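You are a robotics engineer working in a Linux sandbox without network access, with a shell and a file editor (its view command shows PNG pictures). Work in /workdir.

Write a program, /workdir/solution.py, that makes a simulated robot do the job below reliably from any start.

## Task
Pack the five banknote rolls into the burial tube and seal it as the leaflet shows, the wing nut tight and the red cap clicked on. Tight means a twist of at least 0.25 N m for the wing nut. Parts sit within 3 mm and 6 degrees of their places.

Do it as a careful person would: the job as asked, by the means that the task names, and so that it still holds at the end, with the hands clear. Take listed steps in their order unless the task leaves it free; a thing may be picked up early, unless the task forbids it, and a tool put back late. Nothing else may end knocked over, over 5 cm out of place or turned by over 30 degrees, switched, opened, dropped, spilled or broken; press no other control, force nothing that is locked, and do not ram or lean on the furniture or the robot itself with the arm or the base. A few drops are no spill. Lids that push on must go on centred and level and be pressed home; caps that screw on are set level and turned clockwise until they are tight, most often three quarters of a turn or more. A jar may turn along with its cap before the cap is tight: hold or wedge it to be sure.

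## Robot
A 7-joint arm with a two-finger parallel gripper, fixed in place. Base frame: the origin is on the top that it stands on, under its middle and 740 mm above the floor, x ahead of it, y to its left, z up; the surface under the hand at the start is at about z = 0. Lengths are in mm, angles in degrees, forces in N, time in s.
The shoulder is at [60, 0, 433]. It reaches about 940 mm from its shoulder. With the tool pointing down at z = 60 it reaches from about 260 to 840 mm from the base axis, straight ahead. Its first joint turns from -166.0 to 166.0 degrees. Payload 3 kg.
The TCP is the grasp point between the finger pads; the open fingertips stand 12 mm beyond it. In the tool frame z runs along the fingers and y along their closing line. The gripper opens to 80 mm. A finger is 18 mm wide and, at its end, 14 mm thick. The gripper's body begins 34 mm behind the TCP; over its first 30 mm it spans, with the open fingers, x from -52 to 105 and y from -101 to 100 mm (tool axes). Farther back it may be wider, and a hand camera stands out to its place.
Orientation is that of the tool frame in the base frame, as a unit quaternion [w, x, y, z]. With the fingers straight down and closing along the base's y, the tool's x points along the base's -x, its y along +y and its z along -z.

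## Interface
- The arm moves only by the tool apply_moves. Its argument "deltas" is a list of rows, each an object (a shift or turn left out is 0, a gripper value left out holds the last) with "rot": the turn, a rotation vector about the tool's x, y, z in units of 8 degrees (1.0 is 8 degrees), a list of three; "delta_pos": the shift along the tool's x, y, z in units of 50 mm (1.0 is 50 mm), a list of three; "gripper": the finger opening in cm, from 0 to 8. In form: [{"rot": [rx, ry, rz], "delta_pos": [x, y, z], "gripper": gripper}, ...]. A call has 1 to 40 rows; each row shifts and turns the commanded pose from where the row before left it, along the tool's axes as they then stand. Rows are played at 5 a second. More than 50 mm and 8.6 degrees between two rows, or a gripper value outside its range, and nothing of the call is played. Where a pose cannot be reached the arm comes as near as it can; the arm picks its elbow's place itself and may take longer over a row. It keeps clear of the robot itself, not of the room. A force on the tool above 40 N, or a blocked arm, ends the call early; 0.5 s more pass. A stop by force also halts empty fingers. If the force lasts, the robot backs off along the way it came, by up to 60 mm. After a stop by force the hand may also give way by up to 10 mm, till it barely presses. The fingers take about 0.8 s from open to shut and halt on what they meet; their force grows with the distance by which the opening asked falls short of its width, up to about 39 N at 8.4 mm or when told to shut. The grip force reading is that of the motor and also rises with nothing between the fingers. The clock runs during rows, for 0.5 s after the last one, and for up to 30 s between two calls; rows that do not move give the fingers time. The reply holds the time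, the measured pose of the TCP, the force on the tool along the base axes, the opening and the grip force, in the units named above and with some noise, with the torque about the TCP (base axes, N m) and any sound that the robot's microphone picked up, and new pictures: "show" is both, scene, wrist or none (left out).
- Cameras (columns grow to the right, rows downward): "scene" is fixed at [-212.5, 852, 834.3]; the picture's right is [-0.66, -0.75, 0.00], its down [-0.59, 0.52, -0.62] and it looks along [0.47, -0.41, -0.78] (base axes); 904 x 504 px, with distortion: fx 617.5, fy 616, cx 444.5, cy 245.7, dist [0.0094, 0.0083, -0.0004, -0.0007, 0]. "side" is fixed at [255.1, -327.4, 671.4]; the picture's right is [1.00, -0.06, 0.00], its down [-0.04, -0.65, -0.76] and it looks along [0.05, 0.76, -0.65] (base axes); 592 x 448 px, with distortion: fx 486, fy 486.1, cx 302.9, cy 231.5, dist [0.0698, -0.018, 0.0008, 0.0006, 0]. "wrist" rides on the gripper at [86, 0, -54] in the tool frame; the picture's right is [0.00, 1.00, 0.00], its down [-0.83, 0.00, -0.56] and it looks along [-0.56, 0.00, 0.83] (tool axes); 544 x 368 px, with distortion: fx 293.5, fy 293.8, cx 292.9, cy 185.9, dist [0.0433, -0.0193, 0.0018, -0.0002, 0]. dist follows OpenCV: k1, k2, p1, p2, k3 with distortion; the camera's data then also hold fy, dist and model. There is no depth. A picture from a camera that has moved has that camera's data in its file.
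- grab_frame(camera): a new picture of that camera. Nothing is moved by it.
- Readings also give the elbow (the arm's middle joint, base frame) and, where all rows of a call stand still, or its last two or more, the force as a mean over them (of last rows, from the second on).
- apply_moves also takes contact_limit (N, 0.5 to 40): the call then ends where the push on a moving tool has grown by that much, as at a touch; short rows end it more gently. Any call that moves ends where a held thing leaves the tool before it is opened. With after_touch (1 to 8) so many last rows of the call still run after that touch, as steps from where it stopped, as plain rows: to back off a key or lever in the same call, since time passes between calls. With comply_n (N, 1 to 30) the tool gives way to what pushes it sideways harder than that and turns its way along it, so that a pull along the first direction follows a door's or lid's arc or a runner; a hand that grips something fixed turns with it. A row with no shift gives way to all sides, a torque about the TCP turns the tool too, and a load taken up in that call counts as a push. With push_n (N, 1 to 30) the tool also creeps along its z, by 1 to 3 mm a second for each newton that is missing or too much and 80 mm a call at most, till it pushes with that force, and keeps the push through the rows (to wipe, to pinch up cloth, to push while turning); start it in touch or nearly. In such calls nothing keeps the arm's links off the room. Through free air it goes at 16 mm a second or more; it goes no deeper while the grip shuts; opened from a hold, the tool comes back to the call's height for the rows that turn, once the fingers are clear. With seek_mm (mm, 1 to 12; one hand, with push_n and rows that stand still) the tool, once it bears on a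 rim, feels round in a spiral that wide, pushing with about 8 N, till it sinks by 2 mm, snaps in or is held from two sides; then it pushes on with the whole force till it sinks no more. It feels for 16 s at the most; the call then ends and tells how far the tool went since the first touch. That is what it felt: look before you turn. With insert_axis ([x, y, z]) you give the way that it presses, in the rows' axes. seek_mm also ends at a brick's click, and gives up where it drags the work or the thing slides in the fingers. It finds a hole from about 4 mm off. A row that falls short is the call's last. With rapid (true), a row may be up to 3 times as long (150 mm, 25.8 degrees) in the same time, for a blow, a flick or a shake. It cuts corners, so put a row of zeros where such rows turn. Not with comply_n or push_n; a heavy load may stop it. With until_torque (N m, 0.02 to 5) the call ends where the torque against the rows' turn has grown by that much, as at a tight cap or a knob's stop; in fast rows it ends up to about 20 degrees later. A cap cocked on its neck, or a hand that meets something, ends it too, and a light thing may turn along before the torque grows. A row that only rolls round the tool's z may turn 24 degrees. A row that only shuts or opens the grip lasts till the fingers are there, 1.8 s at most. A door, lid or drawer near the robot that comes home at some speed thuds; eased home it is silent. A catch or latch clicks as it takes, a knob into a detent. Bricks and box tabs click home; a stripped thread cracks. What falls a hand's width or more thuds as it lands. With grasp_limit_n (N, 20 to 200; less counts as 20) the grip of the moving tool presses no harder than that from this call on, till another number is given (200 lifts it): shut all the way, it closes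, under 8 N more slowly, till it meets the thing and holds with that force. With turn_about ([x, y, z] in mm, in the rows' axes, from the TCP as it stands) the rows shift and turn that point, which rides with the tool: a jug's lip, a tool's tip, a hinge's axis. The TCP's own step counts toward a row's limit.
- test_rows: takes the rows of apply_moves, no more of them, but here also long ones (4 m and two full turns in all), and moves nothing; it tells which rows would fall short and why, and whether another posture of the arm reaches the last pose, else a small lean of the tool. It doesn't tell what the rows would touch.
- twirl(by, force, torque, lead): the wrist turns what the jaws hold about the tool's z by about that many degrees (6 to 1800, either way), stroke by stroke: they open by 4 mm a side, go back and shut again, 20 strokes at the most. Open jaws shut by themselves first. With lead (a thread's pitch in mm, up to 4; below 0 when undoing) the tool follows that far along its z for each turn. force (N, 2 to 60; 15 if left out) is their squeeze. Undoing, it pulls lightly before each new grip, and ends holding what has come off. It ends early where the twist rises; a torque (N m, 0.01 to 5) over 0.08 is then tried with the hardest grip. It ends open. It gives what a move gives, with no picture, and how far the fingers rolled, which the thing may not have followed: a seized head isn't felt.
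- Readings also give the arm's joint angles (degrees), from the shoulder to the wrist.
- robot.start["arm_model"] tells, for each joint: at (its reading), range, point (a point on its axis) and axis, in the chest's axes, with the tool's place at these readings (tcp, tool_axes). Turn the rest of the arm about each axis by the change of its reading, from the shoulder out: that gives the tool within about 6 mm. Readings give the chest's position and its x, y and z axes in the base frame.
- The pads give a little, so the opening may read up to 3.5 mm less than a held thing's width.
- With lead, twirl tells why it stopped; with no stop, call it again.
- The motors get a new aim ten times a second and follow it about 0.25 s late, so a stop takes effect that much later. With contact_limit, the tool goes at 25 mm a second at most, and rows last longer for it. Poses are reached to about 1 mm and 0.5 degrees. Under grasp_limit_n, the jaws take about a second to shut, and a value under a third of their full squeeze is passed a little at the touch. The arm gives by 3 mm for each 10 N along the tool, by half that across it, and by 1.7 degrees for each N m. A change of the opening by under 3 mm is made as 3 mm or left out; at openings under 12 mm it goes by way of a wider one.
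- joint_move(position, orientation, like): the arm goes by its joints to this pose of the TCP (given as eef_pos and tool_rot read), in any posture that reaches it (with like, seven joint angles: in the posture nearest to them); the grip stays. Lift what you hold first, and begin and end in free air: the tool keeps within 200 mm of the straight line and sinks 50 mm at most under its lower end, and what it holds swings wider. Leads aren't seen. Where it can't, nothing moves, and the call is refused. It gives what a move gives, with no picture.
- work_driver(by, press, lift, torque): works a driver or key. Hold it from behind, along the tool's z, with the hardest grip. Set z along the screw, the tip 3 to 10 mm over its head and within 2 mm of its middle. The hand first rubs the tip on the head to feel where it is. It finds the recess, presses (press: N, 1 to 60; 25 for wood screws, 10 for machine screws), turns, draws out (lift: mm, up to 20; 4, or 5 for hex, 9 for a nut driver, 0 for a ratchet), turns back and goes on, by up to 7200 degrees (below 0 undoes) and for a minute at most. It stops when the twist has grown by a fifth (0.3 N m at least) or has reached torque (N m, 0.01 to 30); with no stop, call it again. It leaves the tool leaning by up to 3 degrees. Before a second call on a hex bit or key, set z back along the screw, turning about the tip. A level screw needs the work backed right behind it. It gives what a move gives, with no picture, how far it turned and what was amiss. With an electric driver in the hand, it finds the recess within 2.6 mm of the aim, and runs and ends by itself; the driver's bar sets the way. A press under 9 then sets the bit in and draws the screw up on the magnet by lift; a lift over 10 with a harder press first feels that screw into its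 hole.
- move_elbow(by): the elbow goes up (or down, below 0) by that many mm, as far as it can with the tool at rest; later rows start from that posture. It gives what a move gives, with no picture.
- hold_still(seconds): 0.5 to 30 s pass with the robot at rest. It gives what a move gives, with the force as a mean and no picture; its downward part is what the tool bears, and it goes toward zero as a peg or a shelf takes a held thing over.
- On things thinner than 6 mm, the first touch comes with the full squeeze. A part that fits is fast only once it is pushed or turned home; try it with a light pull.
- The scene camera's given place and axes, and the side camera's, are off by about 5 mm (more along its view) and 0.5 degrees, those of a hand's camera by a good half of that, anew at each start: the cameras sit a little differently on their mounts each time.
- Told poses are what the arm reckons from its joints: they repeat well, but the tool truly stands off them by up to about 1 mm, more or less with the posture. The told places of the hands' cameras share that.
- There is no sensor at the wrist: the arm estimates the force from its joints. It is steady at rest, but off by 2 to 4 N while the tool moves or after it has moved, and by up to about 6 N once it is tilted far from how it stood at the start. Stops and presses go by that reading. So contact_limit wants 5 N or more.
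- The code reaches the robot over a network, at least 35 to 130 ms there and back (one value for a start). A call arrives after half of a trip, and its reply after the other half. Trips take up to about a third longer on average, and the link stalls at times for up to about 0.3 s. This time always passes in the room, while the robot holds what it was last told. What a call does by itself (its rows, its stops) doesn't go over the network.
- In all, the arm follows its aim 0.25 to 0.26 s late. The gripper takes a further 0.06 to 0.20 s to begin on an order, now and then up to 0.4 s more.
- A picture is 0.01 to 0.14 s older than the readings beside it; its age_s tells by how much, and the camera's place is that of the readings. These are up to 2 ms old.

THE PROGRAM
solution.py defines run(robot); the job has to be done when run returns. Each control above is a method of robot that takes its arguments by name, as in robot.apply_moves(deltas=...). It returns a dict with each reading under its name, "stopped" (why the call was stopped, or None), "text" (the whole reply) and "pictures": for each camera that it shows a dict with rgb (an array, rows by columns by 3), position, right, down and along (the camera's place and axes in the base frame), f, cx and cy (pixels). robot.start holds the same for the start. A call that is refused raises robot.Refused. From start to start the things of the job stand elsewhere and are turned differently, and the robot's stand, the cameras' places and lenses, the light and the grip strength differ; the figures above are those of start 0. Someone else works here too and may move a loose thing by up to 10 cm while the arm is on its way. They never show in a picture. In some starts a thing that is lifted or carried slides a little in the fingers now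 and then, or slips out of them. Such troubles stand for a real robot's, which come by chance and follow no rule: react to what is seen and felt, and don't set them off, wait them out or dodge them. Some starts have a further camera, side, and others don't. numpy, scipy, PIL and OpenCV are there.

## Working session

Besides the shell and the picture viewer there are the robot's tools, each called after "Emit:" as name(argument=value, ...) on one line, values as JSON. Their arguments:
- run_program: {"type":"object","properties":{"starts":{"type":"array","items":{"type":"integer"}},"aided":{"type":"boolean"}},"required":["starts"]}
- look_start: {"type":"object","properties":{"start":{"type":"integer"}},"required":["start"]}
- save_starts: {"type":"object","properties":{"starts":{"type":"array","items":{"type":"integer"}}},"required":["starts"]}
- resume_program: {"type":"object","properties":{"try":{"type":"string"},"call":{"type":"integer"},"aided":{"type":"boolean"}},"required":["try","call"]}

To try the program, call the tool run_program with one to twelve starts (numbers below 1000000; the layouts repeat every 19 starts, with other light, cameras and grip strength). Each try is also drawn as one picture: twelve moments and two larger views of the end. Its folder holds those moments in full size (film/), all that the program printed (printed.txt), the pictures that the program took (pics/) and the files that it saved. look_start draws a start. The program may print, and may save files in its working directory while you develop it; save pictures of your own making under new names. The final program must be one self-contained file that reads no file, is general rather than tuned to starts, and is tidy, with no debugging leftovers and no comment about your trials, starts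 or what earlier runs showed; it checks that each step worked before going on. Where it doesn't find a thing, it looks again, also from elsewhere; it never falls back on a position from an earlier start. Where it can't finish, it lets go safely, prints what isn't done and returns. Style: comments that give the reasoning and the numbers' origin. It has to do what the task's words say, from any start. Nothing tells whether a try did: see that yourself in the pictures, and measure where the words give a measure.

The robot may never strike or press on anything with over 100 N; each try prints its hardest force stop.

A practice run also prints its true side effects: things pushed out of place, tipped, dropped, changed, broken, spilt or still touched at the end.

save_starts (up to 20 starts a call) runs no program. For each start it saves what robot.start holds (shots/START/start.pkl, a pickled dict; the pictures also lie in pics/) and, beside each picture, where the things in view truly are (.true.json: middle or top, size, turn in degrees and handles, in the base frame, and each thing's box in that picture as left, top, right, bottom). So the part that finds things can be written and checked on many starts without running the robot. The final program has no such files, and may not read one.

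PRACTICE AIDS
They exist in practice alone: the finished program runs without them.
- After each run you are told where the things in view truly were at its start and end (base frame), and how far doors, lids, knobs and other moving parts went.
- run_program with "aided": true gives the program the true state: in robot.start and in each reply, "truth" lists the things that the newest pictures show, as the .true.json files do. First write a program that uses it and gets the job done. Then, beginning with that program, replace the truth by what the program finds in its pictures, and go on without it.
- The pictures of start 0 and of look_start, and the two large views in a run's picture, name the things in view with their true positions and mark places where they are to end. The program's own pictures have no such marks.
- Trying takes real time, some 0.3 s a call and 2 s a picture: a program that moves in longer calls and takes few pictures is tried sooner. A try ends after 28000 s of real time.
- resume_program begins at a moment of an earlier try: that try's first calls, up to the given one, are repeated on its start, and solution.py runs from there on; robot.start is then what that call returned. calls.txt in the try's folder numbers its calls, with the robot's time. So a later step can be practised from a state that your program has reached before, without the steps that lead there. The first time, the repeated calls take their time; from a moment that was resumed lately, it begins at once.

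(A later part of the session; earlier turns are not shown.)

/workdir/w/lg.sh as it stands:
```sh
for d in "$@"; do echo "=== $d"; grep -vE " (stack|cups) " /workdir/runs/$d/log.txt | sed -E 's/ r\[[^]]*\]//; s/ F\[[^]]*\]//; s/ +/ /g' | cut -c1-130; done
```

```bash
cd /workdir; sh w/lg.sh 045_start214 | grep -vE "ends|relocated" | head -90 | cut -c1-125
```

```text
=== 045_start214
#251 585s examined roll d[ 96.5 71.5 -55.7] merit=0.5
#254 605s examined roll d[ 96.9 71.8 -57.2] merit=0.49
#257 638s examined roll d[-113.5 -53.5 -0.5] merit=0.38
#260 646s examined roll d[-113.7 -53. 0.8] merit=0.39
#260 646s restage p[ 284.3 -348.8 147.3] w0.0 g7.4 place=[ -29.6 -408.7 7.8] take=27.04 leave=29.11 lean=-50 w=24.0
#268 676s gripped p[ 331.2 -203.2 33.8] w22.8 g21.3 off[0.4 0.2 0. ] 
 #270+ REFUSED joint_move it found no way there; nothing moved [-103.9 33.5 1.3 112. 0.1 84.5 -179. ] [ -31.5 -417. 180.6]
#273 686s in hand roll d[0.1 1.4 0.5] merit=0.49
#275 690s lowered p[ -31.7 -418.8 49.6] w22.8 g21.1 off[-0.1 -0.4 7.8] lift=8.0
#279 699s examined roll d[ 0.1 -0.6 0.3] merit=0.57
#281 707s examined roll d[-0.6 -0.4 0.3] merit=0.58
#281 707s plan roll p[ 1.4 -409. 164.6] w31.8 g0.0 take=10.7 leave=11.37 lean=24 w=24.0
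#288 738s gripped p[ -30.6 -412.8 68.9] w23.1 g21.3 off[-0.2 0.2 -0.1] 
#291 742s in hand roll d[0.1 0.1 0.3] merit=0.53
#293 746s in hand roll d[ 0.2 -0.1 0.1] merit=0.52
#295 750s lowered p[ 231.8 -281.9 107.2] w23.1 g22.1 off[-0.1 -0.7 -2.4] lift=0.0
#300 757s placed roll d[ 0.5 -1.3 -0.1] merit=0.0 sights=0.91 free=0.0 dz=63.6 tilt=8.7
#302 760s placed roll d[ 0.2 -0.2 -0.4] merit=0.0 sights=0.81 free=0.0 dz=65.68 tilt=6.74
#304 766s placed roll d[ 0.1 -0. -0.5] merit=0.0 sights=0.74 free=0.0 dz=36.2 tilt=11.42
The roll is not yet as it should be.
#307 773s examined roll d[ 53.6 -53.1 -56.1] merit=0.41
#309 795s examined roll d[ 53.7 -53.2 -56.6] merit=0.35
#309 795s plan pipe p[ 229. -386.8 149.7] w80.0 g0.0 take=17.82 leave=6.51 lean=43 w=3.0
#316 837s gripped p[ 123.4 -380.9 115.4] w3.9 g36.1 off[0.3 0.1 0.3] 
#319 841s in hand pipe d[ 0.2 1.2 -4.8] merit=0.47
 #321 STOP apply_moves: stopped in row 11: the force on the tool changed by as much as was asked; the commanded pose now lies
#321 846s lowered p[ -6.1 -397.9 119.8] w3.7 g36.5 off[0.1 0.3 0.1] lift=0.0
#323 849s restage p[ -5.9 -397.6 242.3] w10.7 g0.0 place=[ 154.4 -378.3 19.8] take=13.9 leave=12.95 lean=-85 w=24.0
#330 868s gripped p[ 285.2 -331.5 30.4] w22.9 g21.5 off[-0.2 -0.1 0.5] 
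#333 872s in hand roll d[0.4 0.2 0.2] merit=0.54
 #335 STOP apply_moves: stopped in row 11: the force on the tool changed by as much as was asked; the commanded pose now lies
#335 877s lowered p[ 182.8 -395.1 25.2] w22.9 g21.1 off[0.4 0.2 1.3] lift=0.0
#339 883s examined roll d[-0.5 -1. 0.2] merit=0.5
#341 890s examined roll d[-0.6 -1. 0.1] merit=0.48
#341 890s plan roll p[ 197.1 -368.5 147.6] w31.9 g0.1 take=13.1 leave=23.88 lean=-75 w=24.0
#348 914s gripped p[ 203.6 -408.4 24. ] w22.9 g21.4 off[-0.1 -0.5 -0.1] 
 #349 STOP apply_moves: stopped in row 6: the held thing left the tool; the commanded pose is now the measured one
Trouble with the roll: the hand did not arrive (stopped in row 6: the held thing left the tool; the commanded pose is now the
#353 921s examined roll d[-1.9 1.6 8. ] merit=0.33
#355 932s examined roll d[-1.4 1.2 5. ] merit=0.37
#357 951s examined roll d[ 10.4 -11.2 -0.1] merit=0.53
#359 959s examined roll d[ 10. -11.3 -0.1] merit=0.47
#359 959s plan roll p[ 207.8 -379.7 147. ] w0.0 g21.4 take=37.18 leave=38.98 lean=-75 w=24.0
#366 986s gripped p[ 210.7 -418.2 24.7] w22.9 g23.6 off[-0.2 0. 0.2] 
 #367+ REFUSED joint_move it found no way there; nothing moved [ -76.2 23.2 -0.6 127.3 27.3 101.5 -166.8] [ 229.6 -281.7 261.
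#370 994s in hand roll d[-0.2 -0.3 0.3] merit=0.61
#372 998s in hand roll d[-0.3 0.2 -0.1] merit=0.6
#374 1002s lowered p[ 228.9 -282.5 101.2] w22.9 g23.5 off[-0.1 -0. -2.4] lift=0.0
#379 1008s placed roll d[ 0.8 1.4 -0.6] merit=0.0 sights=0.0 free=0.0 dz=4.0 tilt=0.17
#382 1013s placed roll d[-0.6 0.2 -0.1] merit=0.0 sights=0.71 free=0.0 dz=7.44 tilt=8.56
#384 1015s placed roll d[ 0.6 0. -0.6] merit=0.0 sights=0.76 free=0.03 dz=21.0 tilt=4.26
The roll is not yet as it should be.
#386 1018s examined roll d[ 0.6 2.5 -3. ] merit=0.3
#390 1032s examined roll d[0.1 0.1 0.7] merit=0.33
#392 1050s examined roll d[-117.4 -40.2 -62. ] merit=0.43
#394 1069s examined roll d[-93.8 78.9 -62.1] merit=0.46
#394 1069s restage p[ 144. -325.2 147.2] w80.0 g0.0 place=[ 182.6 -427.1 19.8] take=43.56 leave=19.34 lean=48 w=65.1
#402 1110s gripped p[ 135.9 -202.4 36.3] w64.3 g21.7 off[ 0.2 -0.3 -0.4] 
#406 1119s in hand roll d[0.7 0.1 1.3] merit=0.4
 #408 STOP apply_moves: stopped in row 11: the force on the tool changed by as much as was asked; the commanded pose now lies
#408 1124s lowered p[ 190.2 -395.1 34.6] w64.3 g21.4 off[ 0.3 -0.5 1. ] lift=0.0
#412 1130s examined roll d[-70. 74.7 0.2] merit=0.42
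#415 1143s examined roll d[-0.4 -0.6 0.2] merit=0.44
#417 1164s examined roll d[-0.5 -0.6 0.2] merit=0.43
#417 1164s plan roll p[ 213. -394.6 147.6] w73.3 g0.1 take=82.66 leave=32.64 lean=-75 w=24.0
#424 1205s gripped p[ 182.4 -366.9 24.1] w22.8 g23.1 off[ 0.2 0. -0. ] 
#429 1214s in hand roll d[-0.2 -0.3 -0.4] merit=0.59
#431 1218s in hand roll d[-0.1 0.1 0.3] merit=0.56
#433 1222s lowered p[ 230.4 -280.2 107.3] w22.8 g23.2 off[ 0.3 -0.2 -2.4] lift=0.0
#438 1229s placed roll d[ 0. 1.1 -0.6] merit=0.0 sights=0.0 free=0.0 dz=4.0 tilt=0.18
#441 1233s placed roll d[ 0.3 -0.1 -0.6] merit=0.0 sights=0.7 free=0.0 dz=64.82 tilt=7.64
#443 1236s placed roll d[-0.6 0.8 0. ] merit=0.0 sights=0.77 free=0.02 dz=19.32 tilt=4.63
The roll is not yet as it should be.
#446 1243s examined roll d[-91.3 -49.2 -62.1] merit=0.42
#448 1259s examined roll d[-91.6 -49.1 -62. ] merit=0.37
#448 1259s restage p[ 170.5 -325.9 147.3] w80.0 g0.1 place=[295.7 -31.1 20.2] take=39.66 leave=21.94 lean=0 w=65.1
#455 1296s gripped p[ 138.7 -327.1 27.7] w64.5 g21.5 off[ 0.3 -0.5 0.4] 
#459 1304s in hand roll d[-0. 0.1 0.2] merit=0.48
 #461 STOP apply_moves: stopped in row 10: the force on the tool changed by as much as was asked; the commanded pose now lies
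#461 1309s lowered p[300.1 1.2 26.1] w64.5 g21.5 off[-0.6 -0.2 0.8] lift=0.0
#465 1314s examined roll d[-3.6 -1.7 -0.2] merit=0.43
#468 1330s examined roll d[-3.8 -1.8 -0.2] merit=0.41
#468 1330s plan roll p[371. 0.3 149.7] w73.5 g0.1 take=47.12 leave=28.09 lean=-43 w=24.0
#476 1372s gripped p[291.2 23. 24.7] w23.1 g21.6 off[-0.3 0.2 -0.2] 
 #477 STOP apply_moves: stopped in row 6: the held thing left the tool; the commanded pose is now the measured one
Trouble with the roll: the hand did not arrive (stopped in row 6: the held thing left the tool; the commanded pose is now the
#482 1384s examined roll d[ 0.3 -0.1 1.2] merit=0.31
#486 1399s examined roll d[ 0.1 -0. 0.5] merit=0.31
#489 1420s examined roll d[-3. 13.7 -0.1] merit=0.45
```

View /workdir/runs/045_start214/film.png

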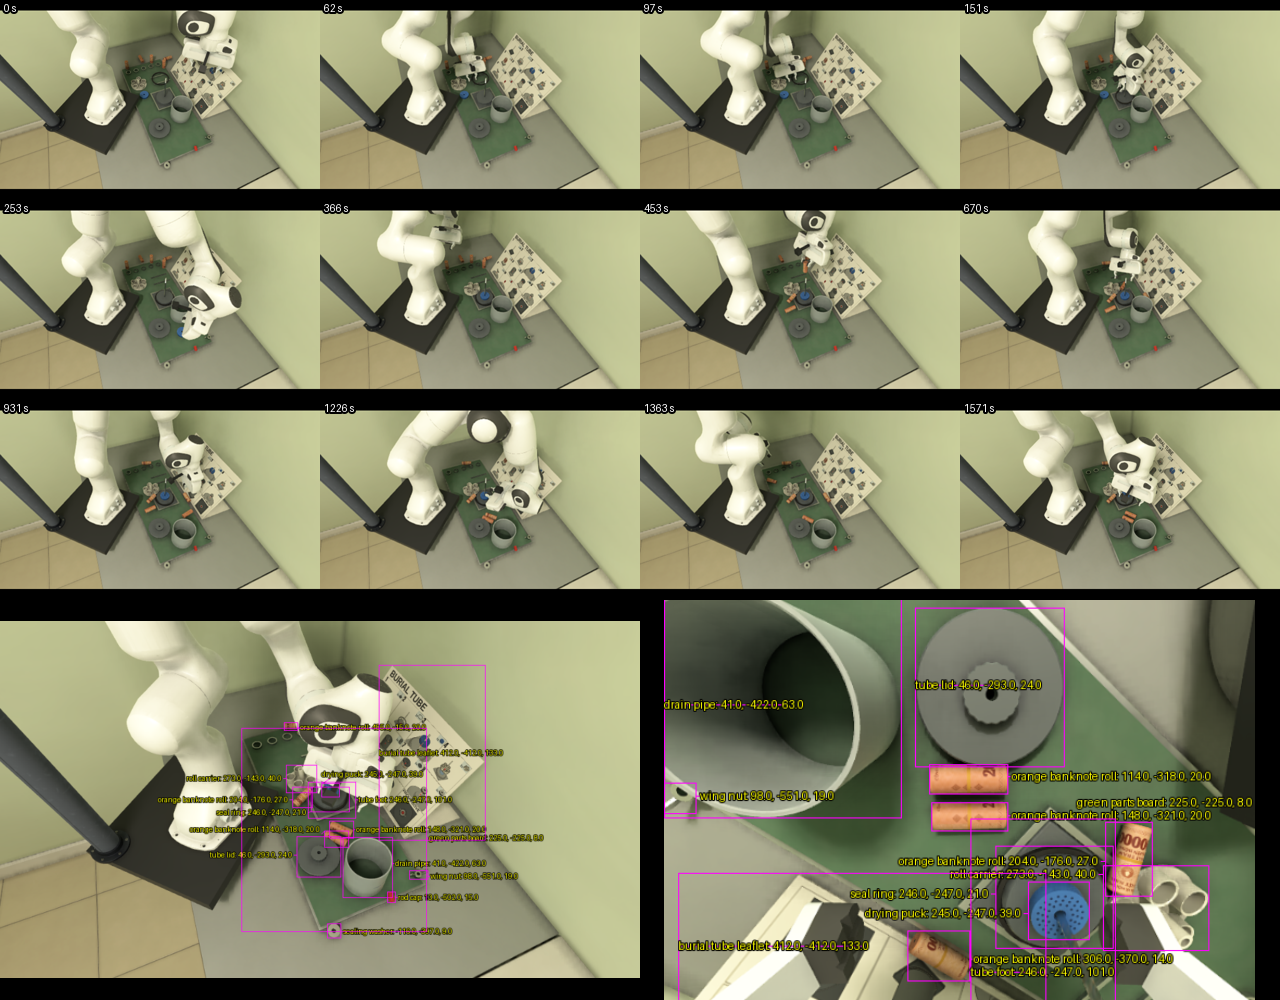

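```bash
cd /workdir; cat w/build.py w/lint.py; python3 w/build.py; python3 w/lint.py; grep -n "trace" solution.py; cat src/d_eye.py
```

```text
import glob,sys,re,ast
s='\n\n\n'.join(open(f).read().strip('\n') for f in sorted(glob.glob('/workdir/src/[a-y]_*.py')))+'\n'
if not sys.argv[1:]:
    s=re.sub(r'(?m)^ *self\.trace\(.*\n','',s)
    s=s.replace("\n    def trace(self, *what, **data):\n        pass\n","")
    assert 'trace' not in s.replace('retrace','')
for f in sys.argv[1:]: s+='\n\n'+open(f).read()
compile(s,'solution.py','exec'); open('/workdir/solution.py','w').write(s); print(s.count('\n'),'lines', 'DEV' if sys.argv[1:] else 'FINAL')
import ast,builtins,collections,re
s=open('/workdir/solution.py').read(); t=ast.parse(s)
names=collections.Counter(re.findall(r'[A-Za-z_]\w*',re.sub(r'#.*','',s)))
for n in ast.walk(t):
    if isinstance(n,(ast.FunctionDef,ast.ClassDef)) and names[n.name]<2 and not n.name.startswith('__'): print('unused def',n.name)
    if isinstance(n,ast.FunctionDef):
        st={x.id for x in ast.walk(n) if isinstance(x,ast.Name) and isinstance(x.ctx,ast.Store)}|{a.arg for a in n.args.args}
        ld={x.id for x in ast.walk(n) if isinstance(x,ast.Name) and isinstance(x.ctx,ast.Load)}
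        u=[x for x in st-ld if not x.startswith('_') and x!='self']
        if u: print('unused local',n.name,u)
for n in t.body:
    if isinstance(n,ast.Assign):
        for x in ast.walk(n):
            if isinstance(x,ast.Name) and isinstance(x.ctx,ast.Store) and names[x.id]<2: print('unused const',x.id)
for a in set(re.findall(r'self\.(\w+)',s)):
    if len(re.findall(r'\.'+a+r'\b',s))<2 and not re.search(r'def '+a+r'\b',s): print('attr once',a)
2342 lines FINAL
unused local limbs ['pitch', 'eye']
523:    with spare degrees left to each joint. The path begins at its tightest pose; rows retrace it

# ---------------------------------------------------------------------------------------------
# Pictures

def sample(image, uv, method=cv2.INTER_LINEAR):
    """An image's values at any array of pixel places."""
    flat = uv.reshape(-1, 2).astype(np.float32)
    rows = np.resize(flat, (len(flat) // 1024 + 1, 1024, 2))       # remap wants a 2-D map
    out = cv2.remap(image, rows, None, method, borderMode=cv2.BORDER_REPLICATE)
    return out.reshape((-1,) + image.shape[2:])[:len(flat)].reshape(uv.shape[:-1] + image.shape[2:])


def blur(image, sigma):
    return cv2.GaussianBlur(image, (0, 0), sigma)


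class View:
    """A picture with its camera. T is the camera's pose: the told one, corrected by mount."""

    def __init__(self, picture, mount=np.eye(4)):
        u, _, v = np.linalg.svd(np.array([picture[k] for k in ("right", "down", "along")], float).T)
        self.told = pose(u @ v, picture["position"])
        self.T = self.told @ mount
        self.focal = np.array([picture["f"], picture.get("fy", picture["f"])])
        self.centre = np.array([picture["cx"], picture["cy"]])
        self.dist = np.array(picture.get("dist", np.zeros(5)), float)
        self.rgb = np.asarray(picture["rgb"], np.float32)
        self.size = np.array(self.rgb.shape[1::-1])
        self.clear = np.pad(np.ones(self.size[::-1] - 6, np.uint8), 3)

    @property
    def eye(self):
        return self.T[:3, 3]

    def pixels(self, P):
        """Pixel places of points; those behind the camera land outside the picture."""
        C = (P - self.eye) @ self.T[:3, :3]
        depth = np.maximum(C[..., 2], 1e-3)
        x, y = C[..., 0] / depth, C[..., 1] / depth
        k1, k2, p1, p2, k3 = self.dist
        r = np.minimum(x * x + y * y, 1.6)      # beyond the corners the lens formula folds back
        g = 1 + r * (k1 + r * (k2 + r * k3)) + 2 * np.clip(p1 * y + p2 * x, -0.1, 0.1)
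        return np.stack([x * g + p2 * r, y * g + p1 * r], -1) * self.focal + self.centre

    def sees(self, uv, mask=None):
        u, v = np.moveaxis(np.clip(uv + 0.5, 0, self.size - 1).astype(int), -1, 0)
        return (self.clear if mask is None else mask)[v, u] > 0

    def ground(self, uv, z):
        """Where the rays of pixels meet the level z; far away if they don't."""
        if not len(uv):
            return np.zeros((0, 3))
        bent = ((uv - self.centre) / self.focal).reshape(-1, 1, 2)
        flat = cv2.undistortPoints(bent, np.eye(3), self.dist)[:, 0]
        rays = np.c_[flat, np.ones(len(flat))] @ self.T[:3, :3].T
        return self.eye + rays * ((z - self.eye[2]) / np.minimum(rays[:, 2:], -1e-3))

    def without(self, bodies, margin):
        """The mask of clear pixels, less the outlines of these sets of points and a margin."""
        mask = self.clear.copy()
        for points in bodies:
            points = points[(points - self.eye) @ self.T[:3, 2] > 5]
            if len(points):
                hull = cv2.convexHull(self.pixels(points).clip(-3000, 3000).round().astype(np.int32))
                cv2.fillConvexPoly(mask, hull, 0)
                cv2.polylines(mask, [hull], True, 0, 2 * margin)
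        return mask

    @cached_property
    def smooth(self):
        """The picture with its grain eased, scaled so that steps count alike in light and shade."""
        return blur(self.rgb, 0.7) / np.sqrt(blur(self.rgb.mean(2), 12) + 10)[..., None]

    @cached_property
    def slopes(self):
        """Each pixel's edge as a complex number: its strength, in units of the grain, and twice the
        angle of its normal, so that light-on-dark and dark-on-light are the same."""
        g = cv2.Sobel(self.smooth, -1, 1, 0) + 1j * cv2.Sobel(self.smooth, -1, 0, 1)
        doubled = (g * g).sum(2)
        strength = np.sqrt(np.abs(doubled)) + 1e-6
        return doubled / strength / max(np.median(strength), 0.5)

    @cached_property
    def grain(self):
        return max(np.median(norm(self.smooth[:, 1:] - self.smooth[:, :-1], axis=2)), 0.1)

    def field(self, sigma):
        """The edges levelled to 0..1 against their neighbourhood and spread by sigma pixels."""
        strength = np.abs(self.slopes).astype(np.float32)
        level = self.slopes / (np.maximum(cv2.dilate(strength, np.ones((3, 3))), strength) + 3)
        return blur(np.dstack([level.real, level.imag]).astype(np.float32), sigma) * max(1, 0.9 * sigma)

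    @cached_property
    def fields(self):
        return {"fine": self.field(0.4), "coarse": self.field(1.6)}

    @cached_property
    def edgels(self):
        """The pixels on the crests of edges, and the edges' directions there."""
        strength = np.abs(self.slopes).astype(np.float32)
        v, u = np.nonzero((strength > 4) & (self.clear > 0))
        uv, half = np.c_[u, v].astype(float), np.angle(self.slopes[v, u]) / 2
        normal = np.c_[np.cos(half), np.sin(half)]
        crest = strength[v, u] >= np.maximum(sample(strength, uv + normal), sample(strength, uv - normal))
        return uv[crest], normal[crest] @ [[0, 1], [-1, 0]]

    @cached_property
    def tints(self):
        """Masks of the kit's colours, from log(red / green) and log(blue / green) after the
        picture's own greys are set to 0. The bounds lie halfway from grey to each colour."""
        log = np.log(blur(self.rgb, 0.9) + 4)
        a, b = log[..., 0] - log[..., 1], log[..., 2] - log[..., 1]
        grey = np.hypot(a + 0.05, b + 0.15) < 0.17      # the room's light is a little yellow
        if grey.mean() > 0.03:
            a, b = a - np.median(a[grey]), b - np.median(b[grey])
        lit = self.rgb.max(2) > 25
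        red = (a > 0.5) & (b > -0.35 * a)
        masks = {"green": (blur(a, 1.2) < -0.13) & (b < 0), "blue": (a < -0.1) & (b > 0.18),
                 "orange": (a > 0.16) & (b < 0.03) & ~red, "red": red}
        return {name: (mask & lit).astype(np.float32) for name, mask in masks.items()}

    def likeness(self, P, T, grade):
        """How well the picture's edges run along a model's (about 0 by chance, up to 1): as a plain
        mean, and as the geometric mean of the best and the worst direction, in which one straight
        line alone counts for nothing. P and T may hold many poses of the model."""
        uv = self.pixels(P)
        dx, dy = np.moveaxis(unit(self.pixels(P + T * 0.2) - uv), -1, 0)
        edge = sample(self.fields[grade], uv)
        agreement = self.sees(uv) * (edge[..., 0] * (dy * dy - dx * dx) - 2 * edge[..., 1] * dx * dy)

        def determinant(w, floor):
            xx, yy, xy = ((w * a * b).sum(-1) for a, b in ((dx, dx), (dy, dy), (dx, dy)))
            return (xx + floor) * (yy + floor) - xy ** 2

        mean = agreement.mean(-1)
        return mean, (mean > 0) * np.sqrt(np.maximum(determinant(agreement, 0), 0) / determinant(1, 0.5))

    def outline(self, thing, others):
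        """The thing's edge points and tangents that this picture can show, and their share of all."""
        P, T = thing.shape.outline(put(inv(thing.T), self.eye))
        P, T = put(thing.T, P), T @ thing.T[:3, :3].T
        keep = self.sees(self.pixels(P))
        keep[keep] = ~hidden(P[keep], self.eye, others)
        return P[keep], T[keep], keep.mean()

    def sightings(self, thing, others, reach):
        """For the thing's edge points: the point, how many pixels its image moves across the edge
        for each mm along the base axes, and how far off (up to reach) the picture's edge is."""
        P, T, _ = self.outline(thing, others)
        uv, side = self.pixels(P), unit(np.cross(P - self.eye, T))
        along = unit(self.pixels(P + T * 0.1) - uv)
        across = along @ [[0, 1], [-1, 0]]
        gain = side * ((self.pixels(P + side * 0.1) - uv) * across).sum(1, keepdims=True) / 0.1
        s = np.arange(-reach - 1, reach + 1.01, 0.5)
        line = uv[:, None] + across[:, None] * s[:, None]
        profile = sum(sample(self.smooth, line + k * along[:, None], cv2.INTER_CUBIC)
                      for k in (-1.3, 0, 1.3)) / 3      # three lines side by side, against the grain
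        step = norm(profile[:, 2:] - profile[:, :-2], axis=2)
        before, here, after, s = step[:, :-2], step[:, 1:-1], step[:, 2:], s[2:-2]
        merit = here * (here >= before) * (here >= after) * np.exp(-0.85 * (s / reach) ** 2)
        best = np.arange(len(P)), merit.argmax(1)
        before, here, after = before[best], here[best], after[best]
        offset = s[best[1]] + 0.25 * (before - after) / np.minimum(before - 2 * here + after, -1e-6)
        found = (merit[best] > 0) & (here > 1.6 * self.grain)
        return P[found], gain[found], offset[found]


def motion(x, centre):
    """A small shift and turn (six numbers) about a centre."""
    return shift(x[:3]) @ about(centre, turn(x[3:]))


def levers(P, gain, centre):
    """Pixels of offset for each of the six numbers of a motion about the centre."""
    return np.c_[gain, np.radians(np.cross(P - centre, gain))]


def robust_step(J, offsets, reach, so_far):
    """The step that best explains the offsets, in units of each unknown's expected size. Stray
    edges are weighted down; errors of neighbouring points are alike, so each counts as 0.7 px."""
    step = np.zeros(J.shape[1])
    for _ in range(4):
        weights = 2 / (1 + ((offsets - J @ step) / (reach / 4)) ** 2)
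        stiffness = J.T @ (J * weights[:, None]) + np.eye(len(step))
        step = np.linalg.solve(stiffness, J.T @ (weights * offsets) - so_far)
    return step


def correction(things, views, others, slack, reaches=(5, 3.5, 2.5, 2, 1.5), axes=np.eye(3)):
    """The motion that brings things, moved as one, onto their edges in the views. slack is how
    far the first of them may be off: three shifts and three turns, along the given axes."""
    basis, total, moved = np.kron(np.eye(2), axes) * slack, np.zeros(6), np.eye(4)
    for reach in reaches:
        now = [thing.moved(moved) for thing in things]
        P, gain, offsets = joined(view.sightings(thing, others + [t for t in now if t is not thing], reach)
                                  for view in views for thing in now)
        step = robust_step(levers(P, gain, now[0].middle) @ basis, offsets, reach, total)
        total += step
        moved = motion(basis @ step, now[0].middle) @ moved
    return moved


def fit(thing, *arguments, **options):
    return thing.moved(correction([thing], *arguments, **options))


def evidence(thing, views, others):
    """The likeness of the thing's visible edges, and how many whole sights that rests on."""
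    total = sights = 0.0
    for view in views:
        P, T, share = view.outline(thing, others)
        if len(P):
            total, sights = total + share * view.likeness(P, T, "fine")[1], sights + share
    return total / (sights + 0.1), sights
```

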